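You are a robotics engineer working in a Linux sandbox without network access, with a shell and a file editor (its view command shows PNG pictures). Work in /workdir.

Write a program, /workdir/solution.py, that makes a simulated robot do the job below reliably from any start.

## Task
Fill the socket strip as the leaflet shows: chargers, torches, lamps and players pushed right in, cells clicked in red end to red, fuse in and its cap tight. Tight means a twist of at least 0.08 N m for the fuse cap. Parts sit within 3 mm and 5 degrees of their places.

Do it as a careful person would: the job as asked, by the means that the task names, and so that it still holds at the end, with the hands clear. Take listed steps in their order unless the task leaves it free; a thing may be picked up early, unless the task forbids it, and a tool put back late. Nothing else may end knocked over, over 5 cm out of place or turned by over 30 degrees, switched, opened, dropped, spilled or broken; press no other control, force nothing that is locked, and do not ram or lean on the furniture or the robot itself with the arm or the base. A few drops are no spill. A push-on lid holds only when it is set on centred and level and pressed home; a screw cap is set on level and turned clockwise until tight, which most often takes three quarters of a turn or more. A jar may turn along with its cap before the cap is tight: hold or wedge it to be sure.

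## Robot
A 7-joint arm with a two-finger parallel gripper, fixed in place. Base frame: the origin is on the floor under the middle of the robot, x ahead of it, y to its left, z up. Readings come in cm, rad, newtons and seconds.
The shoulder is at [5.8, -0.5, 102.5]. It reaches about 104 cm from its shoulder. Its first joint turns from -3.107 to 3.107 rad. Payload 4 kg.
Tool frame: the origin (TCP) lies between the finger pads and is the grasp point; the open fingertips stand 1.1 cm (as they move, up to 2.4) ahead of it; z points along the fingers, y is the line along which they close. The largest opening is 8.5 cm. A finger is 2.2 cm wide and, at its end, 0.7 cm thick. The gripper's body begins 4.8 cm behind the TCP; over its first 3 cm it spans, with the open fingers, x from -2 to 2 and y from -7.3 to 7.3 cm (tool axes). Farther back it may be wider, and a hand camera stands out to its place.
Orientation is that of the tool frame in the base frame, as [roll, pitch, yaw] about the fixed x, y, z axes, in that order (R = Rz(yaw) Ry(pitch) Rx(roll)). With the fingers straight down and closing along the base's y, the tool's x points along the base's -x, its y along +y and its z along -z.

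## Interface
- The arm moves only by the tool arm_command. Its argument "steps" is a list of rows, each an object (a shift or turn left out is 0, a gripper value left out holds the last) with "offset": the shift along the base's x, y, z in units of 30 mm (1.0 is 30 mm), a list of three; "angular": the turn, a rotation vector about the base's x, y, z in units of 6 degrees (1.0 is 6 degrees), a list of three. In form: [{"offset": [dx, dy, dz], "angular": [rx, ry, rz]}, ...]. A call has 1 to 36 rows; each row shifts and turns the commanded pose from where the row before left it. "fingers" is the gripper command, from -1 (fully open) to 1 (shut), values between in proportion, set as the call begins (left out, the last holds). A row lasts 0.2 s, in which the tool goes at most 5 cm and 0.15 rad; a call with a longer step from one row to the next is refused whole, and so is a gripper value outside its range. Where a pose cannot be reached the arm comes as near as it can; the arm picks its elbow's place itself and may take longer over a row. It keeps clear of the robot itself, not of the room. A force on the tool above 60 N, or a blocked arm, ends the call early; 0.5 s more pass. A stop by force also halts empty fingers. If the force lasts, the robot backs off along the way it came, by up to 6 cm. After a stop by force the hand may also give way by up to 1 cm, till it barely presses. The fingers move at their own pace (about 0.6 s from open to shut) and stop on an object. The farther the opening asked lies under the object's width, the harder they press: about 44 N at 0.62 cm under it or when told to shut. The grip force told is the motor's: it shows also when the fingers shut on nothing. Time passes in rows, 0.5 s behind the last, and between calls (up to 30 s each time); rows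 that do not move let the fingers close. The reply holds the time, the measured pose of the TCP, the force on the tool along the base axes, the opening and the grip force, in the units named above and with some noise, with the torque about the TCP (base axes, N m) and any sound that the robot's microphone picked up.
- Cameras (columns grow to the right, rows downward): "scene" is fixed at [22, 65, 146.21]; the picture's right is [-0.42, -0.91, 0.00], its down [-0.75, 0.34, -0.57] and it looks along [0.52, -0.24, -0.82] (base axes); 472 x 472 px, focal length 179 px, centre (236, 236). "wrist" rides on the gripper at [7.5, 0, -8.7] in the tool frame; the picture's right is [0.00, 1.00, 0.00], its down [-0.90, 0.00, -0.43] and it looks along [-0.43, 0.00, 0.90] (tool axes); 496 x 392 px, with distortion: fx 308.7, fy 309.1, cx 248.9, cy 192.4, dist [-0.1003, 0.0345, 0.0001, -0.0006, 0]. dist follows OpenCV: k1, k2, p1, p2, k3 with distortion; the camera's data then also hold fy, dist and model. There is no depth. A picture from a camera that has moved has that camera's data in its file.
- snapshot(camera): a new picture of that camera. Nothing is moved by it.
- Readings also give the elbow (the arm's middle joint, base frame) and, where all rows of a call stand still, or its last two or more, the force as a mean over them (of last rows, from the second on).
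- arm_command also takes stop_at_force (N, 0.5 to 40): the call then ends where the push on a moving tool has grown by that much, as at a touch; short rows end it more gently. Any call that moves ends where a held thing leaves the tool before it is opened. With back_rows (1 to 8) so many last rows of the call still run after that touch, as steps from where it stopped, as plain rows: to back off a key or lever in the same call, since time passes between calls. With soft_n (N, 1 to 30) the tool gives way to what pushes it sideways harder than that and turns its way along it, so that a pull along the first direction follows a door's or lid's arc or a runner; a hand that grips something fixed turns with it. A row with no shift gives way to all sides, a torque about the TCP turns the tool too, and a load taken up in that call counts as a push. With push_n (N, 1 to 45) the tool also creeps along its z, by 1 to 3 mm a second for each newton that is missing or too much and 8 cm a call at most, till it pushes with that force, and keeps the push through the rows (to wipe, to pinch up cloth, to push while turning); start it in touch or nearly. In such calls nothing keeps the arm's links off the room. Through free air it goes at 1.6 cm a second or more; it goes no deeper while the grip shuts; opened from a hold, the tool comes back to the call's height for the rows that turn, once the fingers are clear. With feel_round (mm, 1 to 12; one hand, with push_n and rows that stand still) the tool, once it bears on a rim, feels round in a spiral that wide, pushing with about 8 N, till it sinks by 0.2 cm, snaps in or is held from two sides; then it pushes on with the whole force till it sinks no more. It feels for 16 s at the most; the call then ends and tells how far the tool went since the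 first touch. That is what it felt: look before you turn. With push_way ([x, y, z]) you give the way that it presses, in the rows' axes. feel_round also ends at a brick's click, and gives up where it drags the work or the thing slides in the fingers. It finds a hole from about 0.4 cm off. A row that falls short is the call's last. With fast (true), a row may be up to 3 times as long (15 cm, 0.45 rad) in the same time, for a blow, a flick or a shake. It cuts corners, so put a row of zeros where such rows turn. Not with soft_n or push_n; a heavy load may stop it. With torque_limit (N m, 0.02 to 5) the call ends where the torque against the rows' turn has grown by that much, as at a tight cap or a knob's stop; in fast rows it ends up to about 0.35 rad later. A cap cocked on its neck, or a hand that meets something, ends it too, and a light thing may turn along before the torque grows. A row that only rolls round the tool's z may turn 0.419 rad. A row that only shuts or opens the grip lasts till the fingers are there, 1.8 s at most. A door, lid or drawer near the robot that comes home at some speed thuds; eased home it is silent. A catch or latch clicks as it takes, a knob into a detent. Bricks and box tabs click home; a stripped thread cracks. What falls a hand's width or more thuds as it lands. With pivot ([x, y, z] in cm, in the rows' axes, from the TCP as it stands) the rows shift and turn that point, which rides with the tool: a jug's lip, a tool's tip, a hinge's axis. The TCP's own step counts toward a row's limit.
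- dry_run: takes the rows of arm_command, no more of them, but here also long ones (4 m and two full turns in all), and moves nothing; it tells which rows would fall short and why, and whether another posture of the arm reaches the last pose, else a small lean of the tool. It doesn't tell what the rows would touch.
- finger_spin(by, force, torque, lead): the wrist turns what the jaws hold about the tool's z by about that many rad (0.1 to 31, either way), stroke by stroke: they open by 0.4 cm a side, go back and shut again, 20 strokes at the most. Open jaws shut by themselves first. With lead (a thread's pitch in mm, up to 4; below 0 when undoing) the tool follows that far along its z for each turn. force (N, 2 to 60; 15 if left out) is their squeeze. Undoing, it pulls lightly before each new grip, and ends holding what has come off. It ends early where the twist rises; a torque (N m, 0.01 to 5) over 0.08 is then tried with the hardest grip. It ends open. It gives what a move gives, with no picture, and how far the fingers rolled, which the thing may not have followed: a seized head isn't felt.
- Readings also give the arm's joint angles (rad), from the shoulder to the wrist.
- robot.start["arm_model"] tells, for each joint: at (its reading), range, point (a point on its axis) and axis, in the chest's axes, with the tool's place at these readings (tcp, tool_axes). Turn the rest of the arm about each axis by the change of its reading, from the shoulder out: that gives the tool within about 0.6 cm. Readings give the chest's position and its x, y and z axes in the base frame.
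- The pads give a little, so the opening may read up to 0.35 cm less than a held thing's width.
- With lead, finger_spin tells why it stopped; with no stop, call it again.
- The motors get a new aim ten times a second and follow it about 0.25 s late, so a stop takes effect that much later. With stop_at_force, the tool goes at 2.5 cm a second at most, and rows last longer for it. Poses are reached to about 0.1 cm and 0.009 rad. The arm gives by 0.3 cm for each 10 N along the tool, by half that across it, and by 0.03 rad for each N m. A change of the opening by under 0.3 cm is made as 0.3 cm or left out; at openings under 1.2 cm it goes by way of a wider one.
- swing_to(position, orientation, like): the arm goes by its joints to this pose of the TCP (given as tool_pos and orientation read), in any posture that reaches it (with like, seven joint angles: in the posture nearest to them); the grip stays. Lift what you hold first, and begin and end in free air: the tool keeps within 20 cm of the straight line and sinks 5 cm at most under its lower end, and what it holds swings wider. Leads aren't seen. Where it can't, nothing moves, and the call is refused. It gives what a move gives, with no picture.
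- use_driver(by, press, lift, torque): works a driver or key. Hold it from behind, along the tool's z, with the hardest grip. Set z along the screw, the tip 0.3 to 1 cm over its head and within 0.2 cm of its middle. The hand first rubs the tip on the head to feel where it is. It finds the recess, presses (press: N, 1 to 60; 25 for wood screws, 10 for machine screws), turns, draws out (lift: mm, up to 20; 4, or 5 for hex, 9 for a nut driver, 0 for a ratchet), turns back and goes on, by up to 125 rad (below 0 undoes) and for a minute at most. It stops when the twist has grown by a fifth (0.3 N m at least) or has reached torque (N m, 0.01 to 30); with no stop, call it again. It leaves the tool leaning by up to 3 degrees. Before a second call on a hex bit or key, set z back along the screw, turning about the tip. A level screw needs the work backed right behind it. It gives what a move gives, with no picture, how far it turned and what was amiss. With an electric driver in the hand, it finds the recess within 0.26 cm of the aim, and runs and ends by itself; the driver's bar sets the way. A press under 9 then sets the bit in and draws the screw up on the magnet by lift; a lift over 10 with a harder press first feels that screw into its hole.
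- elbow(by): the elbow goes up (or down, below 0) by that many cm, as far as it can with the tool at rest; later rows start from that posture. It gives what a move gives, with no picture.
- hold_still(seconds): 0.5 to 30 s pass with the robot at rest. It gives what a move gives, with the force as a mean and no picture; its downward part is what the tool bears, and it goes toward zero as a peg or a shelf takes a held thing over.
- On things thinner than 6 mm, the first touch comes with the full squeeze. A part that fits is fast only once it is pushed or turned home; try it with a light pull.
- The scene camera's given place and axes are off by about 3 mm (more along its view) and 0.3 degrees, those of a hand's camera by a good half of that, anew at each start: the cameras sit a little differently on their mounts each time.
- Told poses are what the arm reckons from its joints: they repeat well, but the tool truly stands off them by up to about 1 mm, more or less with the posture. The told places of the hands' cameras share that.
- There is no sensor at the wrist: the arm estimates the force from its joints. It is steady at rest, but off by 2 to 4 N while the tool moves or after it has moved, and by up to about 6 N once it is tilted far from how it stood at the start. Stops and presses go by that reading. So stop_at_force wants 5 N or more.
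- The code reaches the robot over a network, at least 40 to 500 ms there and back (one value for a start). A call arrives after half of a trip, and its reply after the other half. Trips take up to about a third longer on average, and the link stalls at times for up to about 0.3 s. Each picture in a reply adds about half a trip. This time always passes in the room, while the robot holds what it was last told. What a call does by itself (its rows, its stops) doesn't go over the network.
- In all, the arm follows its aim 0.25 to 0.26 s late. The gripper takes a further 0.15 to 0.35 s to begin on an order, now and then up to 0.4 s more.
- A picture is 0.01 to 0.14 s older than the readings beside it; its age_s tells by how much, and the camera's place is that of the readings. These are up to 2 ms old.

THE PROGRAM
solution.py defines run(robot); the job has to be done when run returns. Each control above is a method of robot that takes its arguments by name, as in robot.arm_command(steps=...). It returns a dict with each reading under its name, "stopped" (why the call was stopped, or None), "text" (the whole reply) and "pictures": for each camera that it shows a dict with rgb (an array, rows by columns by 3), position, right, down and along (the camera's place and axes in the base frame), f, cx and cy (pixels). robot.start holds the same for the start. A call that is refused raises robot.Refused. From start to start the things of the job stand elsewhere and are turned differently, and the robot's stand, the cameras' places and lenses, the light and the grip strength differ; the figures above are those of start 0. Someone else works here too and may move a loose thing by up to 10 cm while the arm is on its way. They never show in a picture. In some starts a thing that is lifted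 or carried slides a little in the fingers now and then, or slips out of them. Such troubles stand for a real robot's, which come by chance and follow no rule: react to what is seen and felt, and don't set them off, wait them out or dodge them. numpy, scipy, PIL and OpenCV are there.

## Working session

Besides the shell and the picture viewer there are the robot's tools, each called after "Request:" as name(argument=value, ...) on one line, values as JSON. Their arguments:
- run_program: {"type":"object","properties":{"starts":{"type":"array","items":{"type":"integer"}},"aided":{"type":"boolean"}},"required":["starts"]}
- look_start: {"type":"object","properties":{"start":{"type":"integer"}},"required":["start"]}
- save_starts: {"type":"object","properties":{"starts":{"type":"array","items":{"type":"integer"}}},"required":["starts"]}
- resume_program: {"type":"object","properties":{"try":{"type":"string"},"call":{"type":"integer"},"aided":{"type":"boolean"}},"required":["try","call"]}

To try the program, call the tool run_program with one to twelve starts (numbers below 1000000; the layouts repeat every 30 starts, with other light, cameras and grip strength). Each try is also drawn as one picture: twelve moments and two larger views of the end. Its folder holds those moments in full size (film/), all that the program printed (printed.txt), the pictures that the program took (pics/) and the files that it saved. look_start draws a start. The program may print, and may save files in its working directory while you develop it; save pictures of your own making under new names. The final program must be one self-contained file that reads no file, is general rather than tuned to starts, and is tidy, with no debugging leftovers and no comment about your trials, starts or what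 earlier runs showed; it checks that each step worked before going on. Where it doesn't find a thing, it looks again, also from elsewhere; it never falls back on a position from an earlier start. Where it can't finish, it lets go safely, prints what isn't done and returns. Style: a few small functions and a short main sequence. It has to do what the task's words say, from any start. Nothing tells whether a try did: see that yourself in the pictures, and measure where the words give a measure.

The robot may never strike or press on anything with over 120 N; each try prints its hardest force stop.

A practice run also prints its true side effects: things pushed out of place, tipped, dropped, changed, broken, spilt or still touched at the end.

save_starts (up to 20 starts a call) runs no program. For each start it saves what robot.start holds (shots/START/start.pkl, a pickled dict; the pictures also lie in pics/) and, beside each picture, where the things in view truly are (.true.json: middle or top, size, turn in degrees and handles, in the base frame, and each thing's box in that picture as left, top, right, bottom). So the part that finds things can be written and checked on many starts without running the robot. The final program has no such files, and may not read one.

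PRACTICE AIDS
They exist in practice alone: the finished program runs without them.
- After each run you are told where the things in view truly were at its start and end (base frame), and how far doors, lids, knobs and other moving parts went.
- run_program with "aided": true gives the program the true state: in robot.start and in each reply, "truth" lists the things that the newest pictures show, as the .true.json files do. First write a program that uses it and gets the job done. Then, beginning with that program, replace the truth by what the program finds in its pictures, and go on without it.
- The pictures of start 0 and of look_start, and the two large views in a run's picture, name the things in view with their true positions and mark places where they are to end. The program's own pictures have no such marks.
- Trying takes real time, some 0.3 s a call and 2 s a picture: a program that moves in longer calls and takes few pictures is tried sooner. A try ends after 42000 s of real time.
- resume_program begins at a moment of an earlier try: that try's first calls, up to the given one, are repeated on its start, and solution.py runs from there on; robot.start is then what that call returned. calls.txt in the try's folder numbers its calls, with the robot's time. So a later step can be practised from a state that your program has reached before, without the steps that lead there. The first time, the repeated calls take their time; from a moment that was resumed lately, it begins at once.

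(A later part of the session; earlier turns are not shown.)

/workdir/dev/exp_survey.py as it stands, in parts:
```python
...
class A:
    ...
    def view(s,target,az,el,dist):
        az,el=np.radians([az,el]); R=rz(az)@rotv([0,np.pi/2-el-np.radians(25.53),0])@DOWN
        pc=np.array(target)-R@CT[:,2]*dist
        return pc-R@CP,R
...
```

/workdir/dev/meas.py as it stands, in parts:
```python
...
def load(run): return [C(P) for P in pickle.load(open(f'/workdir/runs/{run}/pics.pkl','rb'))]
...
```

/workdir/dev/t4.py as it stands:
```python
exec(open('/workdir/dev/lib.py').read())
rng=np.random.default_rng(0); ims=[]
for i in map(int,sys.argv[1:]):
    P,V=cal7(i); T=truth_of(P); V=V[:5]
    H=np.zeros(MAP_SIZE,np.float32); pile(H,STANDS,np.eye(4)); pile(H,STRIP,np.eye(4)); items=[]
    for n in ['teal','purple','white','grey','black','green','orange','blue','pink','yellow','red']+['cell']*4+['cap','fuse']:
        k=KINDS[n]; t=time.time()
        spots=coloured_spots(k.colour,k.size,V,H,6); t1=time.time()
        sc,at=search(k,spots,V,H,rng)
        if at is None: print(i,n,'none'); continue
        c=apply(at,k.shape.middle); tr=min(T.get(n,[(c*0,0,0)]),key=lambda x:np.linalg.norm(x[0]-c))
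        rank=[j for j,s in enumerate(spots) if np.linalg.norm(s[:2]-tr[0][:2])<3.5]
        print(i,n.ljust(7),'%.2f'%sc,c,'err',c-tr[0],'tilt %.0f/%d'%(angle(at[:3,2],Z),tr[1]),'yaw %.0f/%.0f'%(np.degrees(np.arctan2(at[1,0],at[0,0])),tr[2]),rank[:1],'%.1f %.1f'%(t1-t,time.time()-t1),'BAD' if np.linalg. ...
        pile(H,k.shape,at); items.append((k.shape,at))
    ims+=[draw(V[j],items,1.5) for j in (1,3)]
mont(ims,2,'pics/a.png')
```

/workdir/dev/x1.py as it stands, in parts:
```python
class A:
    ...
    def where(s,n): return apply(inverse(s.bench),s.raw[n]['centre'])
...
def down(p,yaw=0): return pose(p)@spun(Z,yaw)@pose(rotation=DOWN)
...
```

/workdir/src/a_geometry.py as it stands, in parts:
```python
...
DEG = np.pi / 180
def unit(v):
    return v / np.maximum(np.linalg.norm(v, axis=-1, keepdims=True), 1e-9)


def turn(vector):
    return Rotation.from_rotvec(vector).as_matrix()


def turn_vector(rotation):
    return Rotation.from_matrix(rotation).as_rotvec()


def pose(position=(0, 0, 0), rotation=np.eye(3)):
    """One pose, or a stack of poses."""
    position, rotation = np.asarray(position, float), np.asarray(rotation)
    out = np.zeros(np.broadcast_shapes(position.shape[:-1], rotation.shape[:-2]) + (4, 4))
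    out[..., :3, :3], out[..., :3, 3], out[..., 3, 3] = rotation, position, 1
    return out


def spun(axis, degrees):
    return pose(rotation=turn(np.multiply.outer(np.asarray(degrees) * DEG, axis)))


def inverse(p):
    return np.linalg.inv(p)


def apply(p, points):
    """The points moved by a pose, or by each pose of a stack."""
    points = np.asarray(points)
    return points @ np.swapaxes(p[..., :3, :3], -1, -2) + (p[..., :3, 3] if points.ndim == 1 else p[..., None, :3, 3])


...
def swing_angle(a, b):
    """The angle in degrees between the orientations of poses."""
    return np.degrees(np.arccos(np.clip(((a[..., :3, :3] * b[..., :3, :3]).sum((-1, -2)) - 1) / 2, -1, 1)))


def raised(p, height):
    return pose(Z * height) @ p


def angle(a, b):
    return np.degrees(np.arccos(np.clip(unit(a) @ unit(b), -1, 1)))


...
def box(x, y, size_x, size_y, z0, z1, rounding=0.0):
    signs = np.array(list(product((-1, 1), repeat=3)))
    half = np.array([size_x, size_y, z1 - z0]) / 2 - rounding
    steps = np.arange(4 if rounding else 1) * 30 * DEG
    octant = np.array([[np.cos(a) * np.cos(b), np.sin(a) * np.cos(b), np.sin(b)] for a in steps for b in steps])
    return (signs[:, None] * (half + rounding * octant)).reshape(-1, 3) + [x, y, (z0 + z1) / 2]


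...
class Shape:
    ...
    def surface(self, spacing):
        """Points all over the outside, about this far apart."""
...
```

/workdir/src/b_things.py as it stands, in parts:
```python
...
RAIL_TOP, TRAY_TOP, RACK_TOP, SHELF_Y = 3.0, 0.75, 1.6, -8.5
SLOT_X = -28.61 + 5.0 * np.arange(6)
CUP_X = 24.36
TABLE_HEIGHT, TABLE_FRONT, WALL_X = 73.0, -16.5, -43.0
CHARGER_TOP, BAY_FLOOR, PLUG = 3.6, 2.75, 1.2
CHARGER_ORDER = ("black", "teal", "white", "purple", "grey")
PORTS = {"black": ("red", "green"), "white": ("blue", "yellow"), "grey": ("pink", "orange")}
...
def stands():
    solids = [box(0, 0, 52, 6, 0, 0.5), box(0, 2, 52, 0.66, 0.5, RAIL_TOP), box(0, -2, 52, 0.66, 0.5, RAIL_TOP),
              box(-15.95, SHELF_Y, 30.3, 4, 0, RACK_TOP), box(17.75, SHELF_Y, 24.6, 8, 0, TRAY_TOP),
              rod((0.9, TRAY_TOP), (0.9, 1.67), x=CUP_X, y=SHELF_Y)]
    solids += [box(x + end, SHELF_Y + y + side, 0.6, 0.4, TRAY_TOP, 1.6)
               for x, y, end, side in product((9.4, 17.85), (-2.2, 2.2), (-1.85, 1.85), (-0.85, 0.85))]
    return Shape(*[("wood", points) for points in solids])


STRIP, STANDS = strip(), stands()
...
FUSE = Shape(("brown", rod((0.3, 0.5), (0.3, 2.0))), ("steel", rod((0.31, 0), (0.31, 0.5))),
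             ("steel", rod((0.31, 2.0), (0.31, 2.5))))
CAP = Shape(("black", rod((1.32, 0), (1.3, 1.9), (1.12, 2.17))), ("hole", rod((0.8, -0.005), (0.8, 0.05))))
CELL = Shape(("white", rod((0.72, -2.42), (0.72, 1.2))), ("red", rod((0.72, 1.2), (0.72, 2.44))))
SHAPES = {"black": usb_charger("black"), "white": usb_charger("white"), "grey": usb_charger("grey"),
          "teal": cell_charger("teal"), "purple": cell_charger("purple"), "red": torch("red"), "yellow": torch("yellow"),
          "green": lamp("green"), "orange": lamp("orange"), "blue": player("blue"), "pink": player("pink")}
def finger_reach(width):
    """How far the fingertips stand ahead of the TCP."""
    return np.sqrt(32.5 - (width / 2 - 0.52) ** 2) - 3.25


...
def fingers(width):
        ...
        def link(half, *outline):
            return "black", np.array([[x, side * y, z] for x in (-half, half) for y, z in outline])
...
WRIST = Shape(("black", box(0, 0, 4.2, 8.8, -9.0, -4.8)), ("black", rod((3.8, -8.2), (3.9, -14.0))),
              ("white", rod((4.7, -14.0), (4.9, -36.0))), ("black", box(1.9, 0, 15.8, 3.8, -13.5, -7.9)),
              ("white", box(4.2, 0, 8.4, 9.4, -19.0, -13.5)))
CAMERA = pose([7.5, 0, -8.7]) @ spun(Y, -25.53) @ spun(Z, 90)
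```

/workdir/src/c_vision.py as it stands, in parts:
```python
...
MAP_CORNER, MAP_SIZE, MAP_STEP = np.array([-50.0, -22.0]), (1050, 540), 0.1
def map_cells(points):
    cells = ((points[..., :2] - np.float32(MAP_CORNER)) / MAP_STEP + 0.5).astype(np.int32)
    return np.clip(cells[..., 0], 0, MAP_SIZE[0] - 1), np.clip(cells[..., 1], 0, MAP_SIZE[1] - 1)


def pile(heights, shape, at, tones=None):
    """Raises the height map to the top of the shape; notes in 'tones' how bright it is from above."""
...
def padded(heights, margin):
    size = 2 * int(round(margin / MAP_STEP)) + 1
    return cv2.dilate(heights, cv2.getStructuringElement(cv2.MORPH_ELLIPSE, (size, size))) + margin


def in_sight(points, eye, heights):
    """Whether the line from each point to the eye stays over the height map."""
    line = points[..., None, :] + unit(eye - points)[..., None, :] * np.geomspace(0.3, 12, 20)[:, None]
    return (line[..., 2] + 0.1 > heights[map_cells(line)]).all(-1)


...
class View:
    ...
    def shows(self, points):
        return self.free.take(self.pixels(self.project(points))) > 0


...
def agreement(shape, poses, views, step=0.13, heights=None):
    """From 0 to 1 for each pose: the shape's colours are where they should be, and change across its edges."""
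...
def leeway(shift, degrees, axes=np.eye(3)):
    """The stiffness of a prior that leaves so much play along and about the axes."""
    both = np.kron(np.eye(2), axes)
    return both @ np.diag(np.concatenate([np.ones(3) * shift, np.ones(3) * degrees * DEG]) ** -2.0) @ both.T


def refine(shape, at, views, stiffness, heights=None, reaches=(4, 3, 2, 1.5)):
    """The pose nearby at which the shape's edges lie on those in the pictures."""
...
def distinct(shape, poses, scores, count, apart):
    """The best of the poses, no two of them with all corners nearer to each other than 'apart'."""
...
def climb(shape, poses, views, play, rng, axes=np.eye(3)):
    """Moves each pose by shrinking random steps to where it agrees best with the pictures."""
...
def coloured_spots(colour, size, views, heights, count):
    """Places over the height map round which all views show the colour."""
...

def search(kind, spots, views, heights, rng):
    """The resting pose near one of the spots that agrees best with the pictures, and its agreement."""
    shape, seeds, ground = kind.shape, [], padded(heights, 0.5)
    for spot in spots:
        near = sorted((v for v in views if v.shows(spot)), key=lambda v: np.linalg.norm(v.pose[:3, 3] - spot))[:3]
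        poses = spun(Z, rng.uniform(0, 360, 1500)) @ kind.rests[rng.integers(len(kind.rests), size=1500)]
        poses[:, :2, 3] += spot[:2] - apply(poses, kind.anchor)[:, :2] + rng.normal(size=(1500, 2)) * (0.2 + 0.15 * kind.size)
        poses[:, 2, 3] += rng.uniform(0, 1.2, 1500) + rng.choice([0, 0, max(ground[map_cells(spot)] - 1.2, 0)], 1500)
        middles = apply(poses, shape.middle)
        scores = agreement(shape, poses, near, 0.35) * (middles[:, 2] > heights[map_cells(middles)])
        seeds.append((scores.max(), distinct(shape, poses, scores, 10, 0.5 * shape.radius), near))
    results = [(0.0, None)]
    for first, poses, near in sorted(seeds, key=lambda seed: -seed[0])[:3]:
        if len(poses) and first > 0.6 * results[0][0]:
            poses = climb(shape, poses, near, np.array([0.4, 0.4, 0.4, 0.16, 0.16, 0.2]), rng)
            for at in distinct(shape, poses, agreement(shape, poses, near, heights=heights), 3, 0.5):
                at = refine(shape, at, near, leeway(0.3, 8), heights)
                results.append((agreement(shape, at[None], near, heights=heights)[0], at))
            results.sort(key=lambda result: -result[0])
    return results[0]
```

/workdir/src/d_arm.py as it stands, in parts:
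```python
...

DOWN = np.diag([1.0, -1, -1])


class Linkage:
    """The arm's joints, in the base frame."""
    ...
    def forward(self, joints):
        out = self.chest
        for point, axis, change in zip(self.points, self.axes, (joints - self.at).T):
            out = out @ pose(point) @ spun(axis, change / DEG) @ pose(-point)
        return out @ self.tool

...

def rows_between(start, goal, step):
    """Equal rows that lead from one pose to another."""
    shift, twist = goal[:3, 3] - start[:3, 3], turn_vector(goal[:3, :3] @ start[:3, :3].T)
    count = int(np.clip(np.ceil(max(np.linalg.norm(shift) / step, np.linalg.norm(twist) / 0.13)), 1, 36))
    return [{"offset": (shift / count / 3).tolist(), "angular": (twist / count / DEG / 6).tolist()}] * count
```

View /workdir/pics/a.png

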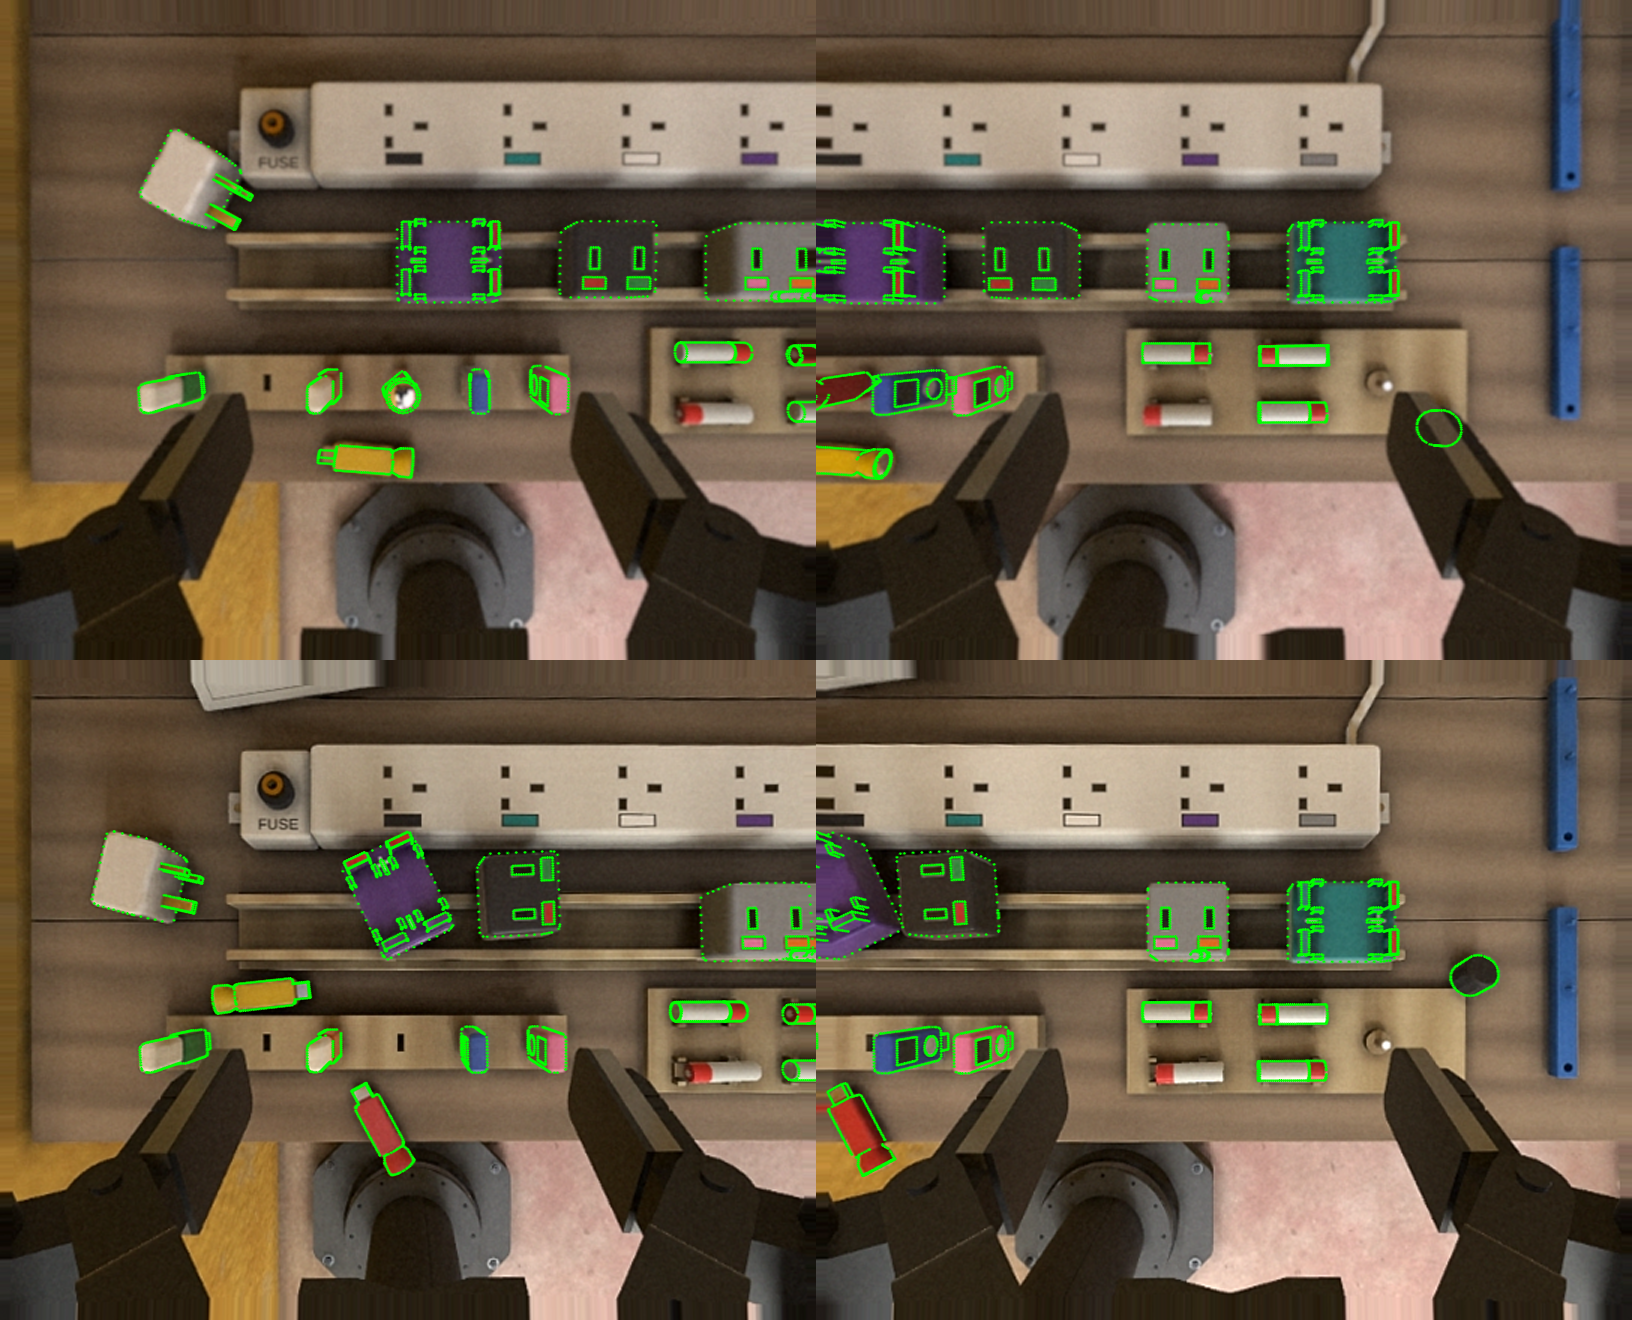

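```bash
cd /workdir
cat > src/bb_kinds.py <<'E'


SAME, FLIPPED, ROUND = spun(Z, [0]), spun(Z, [0, 180]), spun(Z, np.arange(0, 360, 15))
UPRIGHT, OVERTURNED, ON_X, ON_Y = np.eye(4), spun(X, 180), spun(Y, 90), spun(X, 90)
ACROSS_X, ACROSS_Y, LENGTHWISE = spun(Z, 90), np.eye(4), spun(X, 90)


class Kind:
    """A sort of part.

    twins: the turns that leave it alike. rests: the ways that it may be found. lying: the ways that it may be put
    on the table. seats: where the stands hold it. pinches: (closing direction, height on the part, how far the
    fingertips reach past that, how far the pads may be off to the side, cost). lean: how far the hand may lean
    when it puts the part in. push: the force that clicks it in, if any.
    """

    def __init__(self, shape, colour, twins, rests, lying, seats, pinches, lean, push=0):
        self.shape, self.colour, self.twins, self.pinches, self.lean, self.push = shape, colour, twins, pinches, lean, push
        self.rests, self.lying = (np.array([raised(p, -apply(p, shape.corners)[:, 2].min()) for p in ways])
                                  for ways in (rests, lying))
        self.seats = np.reshape(seats, (-1, 4, 4))
        body = next(points for own, points in shape.solids if own == colour)
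        self.anchor, self.size = (body.min(0) + body.max(0)) / 2, np.median(np.ptp(body, axis=0))

    @cached_property
    def grasps(self):
        """The tool's poses in the part's frame, the part's width between the pads, and the costs."""
        points, rows = self.shape.surface(0.3), []
        turns = (spun(Y, np.arange(0, 360, 10))[:, None] @ FLIPPED).reshape(-1, 4, 4)
        for (closing, height, bite, slide, cost), deep, aside in product(self.pinches, (1, 0.55, 0.2), (0, -1, 1)):
            for tips in raised(closing, height) @ turns @ pose([aside * slide, 0, deep * bite]):
                x, y, z = apply(inverse(tips), points).T
                width = round(2 * abs(y[(abs(x) < 1.1) & (z < 0.1)]).max(), 1)
                if width < 7.7 and z[abs(x) < 2.6].min() > -4.2 - finger_reach(width):
                    rows.append((tips @ pose(-Z * finger_reach(width)), width, cost + 3 * (1 - deep) + 0.7 * abs(aside)))
        return [np.array(column) for column in zip(*rows)]

    def levelled(self, at):
        """The same pose; a round part is turned about its axis so that its y lies level."""
        if self.twins is not ROUND:
            return at
        axis = at[:3, 2]
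        side = unit(np.cross(Z if abs(axis[2]) < 0.98 else -X, axis))
        return pose(at[:3, 3], np.column_stack([np.cross(side, axis), side, axis]))


def charger_kind(colour):
    sides, middle = [ON_X, ON_Y, inverse(ON_X), inverse(ON_Y)], 1.8 if colour in PORTS else 1.5
    rails = [pose([x, 0, RAIL_TOP]) @ spun(Z, yaw) @ pose([-0.17, 0, 0])
             for x in np.arange(-20, 21, 5) for yaw in (0, 90, 180, 270)]
    pinches = [(ACROSS_Y, middle, 1.0, 1.0, 0), (ACROSS_X, middle, 1.0, 1.0, 0.5)]
    return Kind(SHAPES[colour], colour, SAME, [UPRIGHT] * 3 + [OVERTURNED] + sides, sides, rails, pinches, 25, 44)


def gadget_kind(colour):
    shape = SHAPES[colour]
    top, slots = shape.corners[:, 2].max(), [pose([x, SHELF_Y, 1.9]) for x in SLOT_X]
    pinches = [(ACROSS_Y, 3.0, 1.0, 0.65, 0), (ACROSS_Y, top - 1.0, 1.0, 0.65, 1.5), (ACROSS_X, 3.0, 1.0, 0.65, 1.5),
               (ACROSS_X, top - 0.8, 1.0, 0.65, 3), (LENGTHWISE, (top - PLUG) / 2, 0.8, 0.4, 4)]
    return Kind(shape, colour, FLIPPED, [UPRIGHT, ON_X, ON_X, ON_Y], [ON_X], slots, pinches, 52, 32)


KINDS = {colour: charger_kind(colour) for colour in CHARGER_ORDER}
KINDS |= {colour: gadget_kind(colour) for pair in PORTS.values() for colour in pair}
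KINDS["cell"] = Kind(CELL, "red", ROUND, [ON_X], [ON_X],
                     [pose([x, y, 1.87]) @ way for x, y in CRADLES for way in (ON_X, inverse(ON_X))],
                     [(ACROSS_Y, 0, 0.36, 0.3, 0), (LENGTHWISE, 0, 0.5, 0.3, 6)], 25, 32)
KINDS["cap"] = Kind(CAP, "black", ROUND, [UPRIGHT, ON_X], [UPRIGHT, ON_X], [], [(ACROSS_Y, 1.3, 0.7, 0.5, 0)], 25)
KINDS["fuse"] = Kind(FUSE, "steel", ROUND, [UPRIGHT, ON_X], [ON_X], [pose([CUP_X, SHELF_Y, 0.8])],
                     [(ACROSS_Y, 2.0, 0.45, 0.75, 0)], 52)
E
python - <<'E'
s=open('/workdir/src/b_things.py').read()
s=s.replace("CUP_X = 24.36\n","CUP_X, CRADLES = 24.36, ((9.35, -6.25), (9.4, -10.75), (17.85, -6.35), (17.85, -10.6))\n")
s=s.replace('''    solids += [box(x + end, SHELF_Y + y + side, 0.6, 0.4, TRAY_TOP, 1.6)
               for x, y, end, side in product((9.4, 17.85), (-2.2, 2.2), (-1.85, 1.85), (-0.85, 0.85))]''','''    solids += [box(x + end, y + side, 0.6, 0.4, TRAY_TOP, 1.6)
               for (x, y), end, side in product(CRADLES, (-1.85, 1.85), (-0.85, 0.85))]''')
open('/workdir/src/b_things.py','w').write(s)
s=open('/workdir/src/c_vision.py').read()
i=s.index('def search(')
s=s[:i]+'''def at_rest(shape, poses, heights, ground):
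    """From 0 to 1 for each pose: the shape neither floats over the ground nor is sunk in the heights."""
    points = apply(np.float32(poses), np.float32(shape.surface(shape.radius / 3)))
    cells = map_cells(points)
    floating = (points[..., 2] - ground[cells]).min(1).clip(0)
    return np.exp(-floating / 3) * (points[..., 2] > heights[cells] - 0.3).mean(1)


def nearest_views(views, point):
    return sorted((v for v in views if v.shows(point)), key=lambda v: np.linalg.norm(v.pose[:3, 3] - point))[:3]


def search(kind, spots, views, heights, rng):
    """Resting poses near the spots that agree with the pictures, each behind its agreement."""
    shape, seeds, ground, results = kind.shape, [], padded(heights, 0.5), []
    for spot in spots:
        near = nearest_views(views, spot)
        poses = spun(Z, rng.uniform(0, 360, 1500)) @ kind.rests[rng.integers(len(kind.rests), size=1500)]
        poses[:, :2, 3] += spot[:2] - apply(poses, kind.anchor)[:, :2] + rng.normal(size=(1500, 2)) * (0.2 + 0.15 * kind.size)
        poses[:, 2, 3] += rng.uniform(0, 1.2, 1500) + rng.choice([0, 0, max(ground[map_cells(spot)] - 1.2, 0)], 1500)
        scores = agreement(shape, poses, near, 0.35) * at_rest(shape, poses, heights, ground)
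        seeds.append((scores.max(), distinct(shape, poses, scores, 10, 0.5 * shape.radius), near))
    for first, poses, near in sorted(seeds, key=lambda seed: -seed[0])[:3]:
        if len(poses) and all(first > 0.6 * score for score, _ in results):
            poses = climb(shape, poses, near, np.array([0.4, 0.4, 0.4, 0.16, 0.16, 0.2]), rng)
            poses = distinct(shape, poses, agreement(shape, poses, near, heights=heights), 4, 0.5)
            poses = np.array([refine(shape, at, near, leeway(0.3, 8), heights) for at in poses])
            results += zip(agreement(shape, poses, near, heights=heights) * at_rest(shape, poses, heights, ground), poses)
    return results


def locate(kind, likely, views, heights, rng):
    """The part's pose and its agreement with the pictures; of the likely poses, less is asked."""
    shape = kind.shape
    results = search(kind, coloured_spots(kind.colour, kind.size, views, heights, 6), views, heights, rng)
    for at in likely:
        near = nearest_views(views, apply(at, shape.middle))
        if near and agreement(shape, at[None], near, 0.3, heights)[0] > 0.3:
            at = refine(shape, at, near, leeway(0.06, 1), heights)
            results.append((1.1 * agreement(shape, at[None], near, heights=heights)[0], at))
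    return max(results, key=lambda result: result[0], default=(0, None))
'''
open('/workdir/src/c_vision.py','w').write(s)
s=open('/workdir/src/d_arm.py').read()
i=s.index('def rows_between')
s=s[:i]+'''def between(start, goal, step):
    """Evenly spaced poses that lead from one pose to another, the first left out."""
    shift, twist = goal[:3, 3] - start[:3, 3], turn_vector(goal[:3, :3] @ start[:3, :3].T)
    count = int(np.ceil(max(np.linalg.norm(shift) / step, np.linalg.norm(twist) / 0.12, 1)))
    shares = np.arange(1, count + 1)[:, None] / count
    return pose(start[:3, 3] + shares * shift, turn(shares * twist) @ start[:3, :3])


class Setback(Exception):
    """A step did not go as planned."""


class Arm:
    """Moves the tool. Its poses are in the bench frame."""

    def __init__(self, robot):
        self.robot, self.reply, self.link = robot, robot.start, Linkage(robot.start)
        self.bench, self.commanded, self.heard = np.eye(4), self.told(), ""

    def told(self):
        return pose(self.reply["tool_pos"], Rotation.from_euler("xyz", self.reply["orientation"]).as_matrix())

    @property
    def tool(self):
        return inverse(self.bench) @ self.told()

    @property
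    def aim(self):
        return inverse(self.bench) @ self.commanded

    @property
    def width(self):
        return self.reply["width"]

    def postures(self, tools):
        return self.link.postures(self.bench @ tools)

    def call(self, control, goal, **arguments):
        """Runs one of the robot's controls; tells whether the tool got to the goal, a pose in the base frame."""
        try:
            self.reply = control(**arguments)
        except self.robot.Refused as refusal:
            raise Setback(f"the robot refused a move ({refusal})") from None
        self.heard += str(self.reply.get("heard", ""))
        there = goal is not None and not self.reply["stopped"] and not any("reach" in key for key in self.reply)
        self.commanded = goal if there else self.told()
        return there

    def follow(self, poses, **options):
        """Leads the tool through the poses; tells whether it got to the last."""
        for part in np.array_split(self.bench @ poses, (len(poses) + 35) // 36):
            path = np.concatenate([self.commanded[None], part])
            twists = turn_vector(path[1:, :3, :3] @ np.swapaxes(path[:-1, :3, :3], 1, 2))
            rows = [{"offset": (shift / 3).tolist(), "angular": (twist / DEG / 6).tolist()}
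                    for shift, twist in zip(np.diff(path[:, :3, 3], axis=0), twists)]
            if not self.call(self.robot.arm_command, part[-1], steps=rows, **options):
                return False
        return True

    def move(self, goal, step=2.5, **options):
        return self.follow(between(self.aim, goal, step), **options)

    def lower(self, goal, gently):
        """Goes straight to the goal, slowly over the last stretch, and stops at a touch."""
        near = goal.copy()
        near[:3, 3] += unit((self.aim - goal)[:3, 3]) * min(gently, np.linalg.norm((self.aim - goal)[:3, 3]))
        return self.follow(np.concatenate([between(self.aim, near, 0.8), between(near, goal, 0.17)]), stop_at_force=6)

    def swing(self, goal):
        goal = self.bench @ goal
        return self.call(self.robot.swing_to, goal, position=goal[:3, 3].tolist(), like=self.link.postures(goal)[0].tolist(),
                         orientation=Rotation.from_matrix(goal[:3, :3]).as_euler("xyz").tolist())

    def grip(self, width):
        self.follow(self.aim[None], fingers=float(np.clip(1 - 2 * width / OPEN, -1, 1)))

    def press(self, force, play):
        """Feels round for the hole, so many mm wide, and pushes straight down."""
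        self.call(self.robot.arm_command, None, steps=[{}] * 3, push_n=force, feel_round=play, push_way=[0, 0, -1])
'''
s=s.replace("DOWN = np.diag([1.0, -1, -1])\n","DOWN, OPEN = spun(X, 180), 8.5\n")
open('/workdir/src/d_arm.py','w').write(s)
E
cat > src/e_plan.py <<'E'


# ---------------------------------------------------------------- planning

GAP, EXTRA_MOVE, STROKE = 0.35, 7, 6
FURNITURE = pile(pile(np.zeros(MAP_SIZE, np.float32), STANDS, np.eye(4)), STRIP, np.eye(4))
MAP_X, MAP_Y = np.float32(np.moveaxis(np.moveaxis(np.indices(MAP_SIZE), 0, -1) * MAP_STEP + MAP_CORNER, -1, 0))
KEEP_OUT = np.float32(np.maximum.reduce([200 * (MAP_X < WALL_X), 2 * (MAP_Y - LEAFLET_Y), 1.9 * (MAP_X > NEIGHBOURS_X)]))
HAND = np.float32(np.vstack([WRIST.surface(2.0)] + [fingers(width).surface(1.3) for width in (0.6, 4.5, OPEN)]))
VIEW_TURNS = np.array([spun(Z, yaw) @ spun(X, roll) @ spun(Y, pitch) @ DOWN for yaw, roll, pitch
                       in product(range(0, 360, 15), range(-40, 41, 10), range(-40, 41, 10))])


@lru_cache(maxsize=None)
def hand_points(width):
    """Points on the fingers as they close on a part of this width, and on the rest of the hand."""
    shut, apart = fingers(width), fingers(width + 2 * GAP)
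    ends, base = np.vstack([shut.surface(0.6), apart.surface(0.45)]), finger_reach(width) - 3.6
    rest = apart.surface(1.0)
    return np.float32(ends[ends[:, 2] > base]), np.float32(np.vstack([rest[rest[:, 2] < base], WRIST.surface(1.6)]))


def room(tools, points, *maps):
    """For each height map and each pose of the tool: how far the points that it carries stay over the map."""
    rows = [np.zeros((len(maps), 0))]
    for first in range(0, len(tools), 200):
        carried = apply(np.float32(tools[first:first + 200]), points)
        cells = np.ravel_multi_index(map_cells(carried), MAP_SIZE)
        rows.append([(carried[..., 2] - heights.take(cells)).min(1) for heights in maps])
    return np.hstack(rows)


def way_out(tool):
    """The direction nearest to straight up in which the fingers can leave a part."""
    return unit(Z - tool[:3, 1] * tool[2, 1])


def hover(tool, way, points, heights):
    """The first pose from the tool's along the way at which the points are well clear."""
    poses = pose(np.outer(np.arange(2, 22, 0.5), way)) @ tool
    return poses[np.argmax(room(poses, points, padded(heights, 1.3))[0] > 0)]


def posture_costs(arm, tools):
    """Infinite out of reach; rising near the joints' limits and as the hand's camera turns toward the robot."""
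    joints, slack = arm.postures(tools)
    return np.where(slack > 0.02, 8 * (0.25 - slack).clip(0) + 0.3 * joints[..., 6] ** 2 + 0.5 * joints[..., 4] ** 2, np.inf)


class Planner:
    """Weighs the ways of taking a part and putting it down among the obstacles."""

    def __init__(self, arm, kind, heights):
        self.arm, self.kind, self.heights = arm, kind, heights
        self.maps = [padded(heights, margin) for margin in (0.08, 0.25, 0.5, 1.3)]

    def costs(self, tools, widths, lean):
        """The cost of each pose of the hand round a part; infinite where it leans too far, is out of reach or collides."""
        leans, slants = np.degrees(np.arccos(-tools[:, 2, 2].clip(-1, 1))), np.degrees(np.arcsin(abs(tools[:, 2, 1]).clip(0, 1)))
        costs = np.where((leans < lean) & (slants < 33), 5 * (leans / lean) ** 2 + (slants / 15) ** 2, np.inf)
        i = np.flatnonzero(costs < np.inf)
        costs[i] += np.maximum(posture_costs(self.arm, tools[i]), posture_costs(self.arm, raised(tools[i], 7)))
        for width in np.unique(widths):
            for points, maps, penalties in zip(hand_points(width), (self.maps[:3], self.maps[2:]), ((np.inf, 3, 1), (np.inf, 1.5))):
                i = np.flatnonzero((costs < np.inf) & (widths == width))
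                costs[i] += np.where(room(tools[i], points, *maps).T < 0, penalties, 0).sum(1)
        return costs

    def holds(self, at, grasps, widths, final):
        """The tool's poses and their costs, by twin and by grasp, for the part at a pose."""
        tools = at @ self.kind.twins[:, None] @ grasps
        costs = self.costs(tools.reshape(-1, 4, 4), np.tile(widths, len(tools)), self.kind.lean if final else 63)
        costs = costs.reshape(tools.shape[:2])
        if final and self.kind is KINDS["cap"]:
            costs = np.max([np.roll(costs, step, 0) for step in range(STROKE + 1)], 0)
        return tools, costs

    def free_seats(self):
        loose = padded(np.float32(self.heights > FURNITURE), 0.6) - 0.6
        points = np.float32(self.kind.shape.surface(0.7))
        return [seat for seat in self.kind.seats if not loose[map_cells(apply(seat, points))].any()]

    def table_places(self):
        """Poses on the bare table, at the spots that are farthest from everything else."""
        bare = (self.heights == 0) & (MAP_Y > TABLE_FRONT + 0.5)
        space = cv2.distanceTransform(np.uint8(bare), cv2.DIST_L2, 5) * MAP_STEP
        left, places, shape = space * (MAP_Y < 10), [], self.kind.shape
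        for _ in range(10):
            x, y = MAP_X.flat[left.argmax()], MAP_Y.flat[left.argmax()]
            left[np.hypot(MAP_X - x, MAP_Y - y) < 5] = 0
            for yaw, rest in product(range(0, 360, 45), self.kind.lying):
                at = pose([x, y, 0]) @ spun(Z, yaw) @ pose(-apply(rest, shape.middle) * [1, 1, 0]) @ rest
                if space[map_cells(apply(at, shape.surface(0.7)))].min() > 1.0:
                    places.append(at)
        return places

    def first_move(self, at, goal, whim):
        """The tool's pose and the part's width at the grasp, and where to put the part: at its goal or, if no one
        grasp serves for that, at a place on the way. 'whim' draws extra costs, so that a retry may differ."""
        grasps, widths, own = self.kind.grasps
        tools, taking = self.holds(at, grasps, widths, False)
        own = own + whim(len(own))
        onward, places = self.holds(goal, grasps, widths, True)[1].min(0), np.tile(goal, (len(own), 1, 1))
        taking, tools = taking.min(0) + own, tools[taking.argmin(0), np.arange(len(own))]
        for layer, stages in enumerate((self.free_seats, self.table_places)):
            if (taking + onward).min() < taking.min() + EXTRA_MOVE * (layer + 1.5) or taking.min() == np.inf:
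                break
            stages = [(stage, self.holds(stage, grasps, widths, False)[1].min(0)) for stage in stages()]
            for _ in range(layer + 1):
                for stage, costs, rest in [(stage, costs, (costs + own + onward).min()) for stage, costs in stages]:
                    total = costs + rest + EXTRA_MOVE + whim(1)
                    places[total < onward], onward = stage, np.minimum(total, onward)
        best = (taking + onward).argmin()
        if taking[best] + onward[best] == np.inf:
            raise Setback("there is no way to take it")
        return tools[best], widths[best], places[best]


def vantage(arm, points, distance, wanted, heights, other=None):
    """The tool's pose from which the camera sees the points best: about as far off and as turned as wanted, and not
    along the same line as the other view."""
    target, shares = points.mean(0), np.array([1, 1.2, 1.45])
    tools = pose(target) @ VIEW_TURNS @ pose(-apply(CAMERA, np.outer(shares * distance, Z)))[:, None]
    costs = ((swing_angle(tools, wanted) / 25) ** 2 + 6 * (shares[:, None] - 1)).ravel()
    tools = tools.reshape(-1, 4, 4)
    eyes = (tools @ CAMERA)[:, :3, 3]
    costs += posture_costs(arm, tools)
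    if other is not None:
        costs += ((35 - angle(eyes - target, other.pose[:3, 3] - target)).clip(0) / 8) ** 2
    i = np.argsort(costs)[:500]
    hidden = 1 - in_sight(points, eyes[i, None], heights).mean(1)
    costs = np.where(room(tools[i], HAND, padded(heights, 1.8))[0] > 0, costs[i] + 12 * hidden, np.inf)
    if costs.min() == np.inf:
        raise Setback("there is no place to look from")
    return tools[i[costs.argmin()]]


def route(arm, goal, points, heights):
    """The poses over the tool and over the goal between which the arm can swing clear of everything."""
    start, ends, tight, wide = arm.aim, [], padded(heights, 0.6), padded(heights, 1.7)
    for level in (0, 7, 10, 13, 16, 20, 25):
        ends = []
        for end in (start, goal):
            inward = unit((inverse(arm.bench) - end)[:3, 3] * [1, 1, 0])
            over = pose(np.outer(np.arange(16), inward)) @ raised(end, max(level - apply(end, points)[:, 2].min(), 0))
            ends.append(over[np.argmax(arm.postures(over)[1] > 0.01)])
        joints, slack = arm.postures(np.array(ends))
        swept = inverse(arm.bench) @ arm.link.forward(np.linspace(*joints, 60))
        straight = np.concatenate([between(start, ends[0], 1), between(goal, ends[1], 1)])
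        if slack.min() > 0.01 and room(swept, points, wide).min() > 0 and room(straight, points, tight).min() > 0:
            return ends
    raise Setback("there is no free way")
E
python - <<'E'
s=open('/workdir/src/b_things.py').read()
s=s.replace("TABLE_HEIGHT, TABLE_FRONT, WALL_X = 73.0, -16.5, -43.0","TABLE_HEIGHT, TABLE_FRONT, WALL_X, LEAFLET_Y, NEIGHBOURS_X = 73.0, -16.5, -43.0, 16.5, 39.5")
open('/workdir/src/b_things.py','w').write(s)
s=open('/workdir/src/cb_bench.py').read()
open('/workdir/src/cb_bench.py','w').write(s)
E
python - <<'E'
exec(open('/workdir/dev/lib.py').read())
s=pickle.load(open('/workdir/shots/0/start.pkl','rb')); L=Linkage(s); print(L.range,L.hand,L.upper,L.lower,L.shoulder)
print(len(HAND),[len(p) for p in hand_points(2.1)])
for n in ('white','teal','red','green','blue','cell','cap','fuse'):
    t=time.time(); g=KINDS[n].grasps; print(n,len(g[0]),np.unique(g[1]),time.time()-t)
E
```

```text
[[-3.05  3.05]
 [-2.2   2.2 ]
 [-3.05  3.05]
 [ 0.03  2.53]
 [-3.05  3.05]
 [-2.04  2.04]
 [-3.05  3.05]] 30.950029079146272 42.08588361909489 31.446605540185093 [6. 0. 0.]
848 [352, 909]
white 1296 [4.8 5.2] 0.09598827362060547
teal 1296 [5.2 6.8] 0.10982799530029297
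red 3174 [1.2 1.3 1.4 1.5 1.7 2.  2.1 6.9] 0.13793659210205078
green 2400 [1.  1.2 1.8 2. ] 0.13418102264404297
blue 3222 [1.2 2.5 6.5] 0.14301776885986328
cell 1296 [1.4 4.9] 0.05380368232727051
cap 648 [2.6] 0.03415417671203613
fuse 648 [0.6] 0.02903461456298828
```

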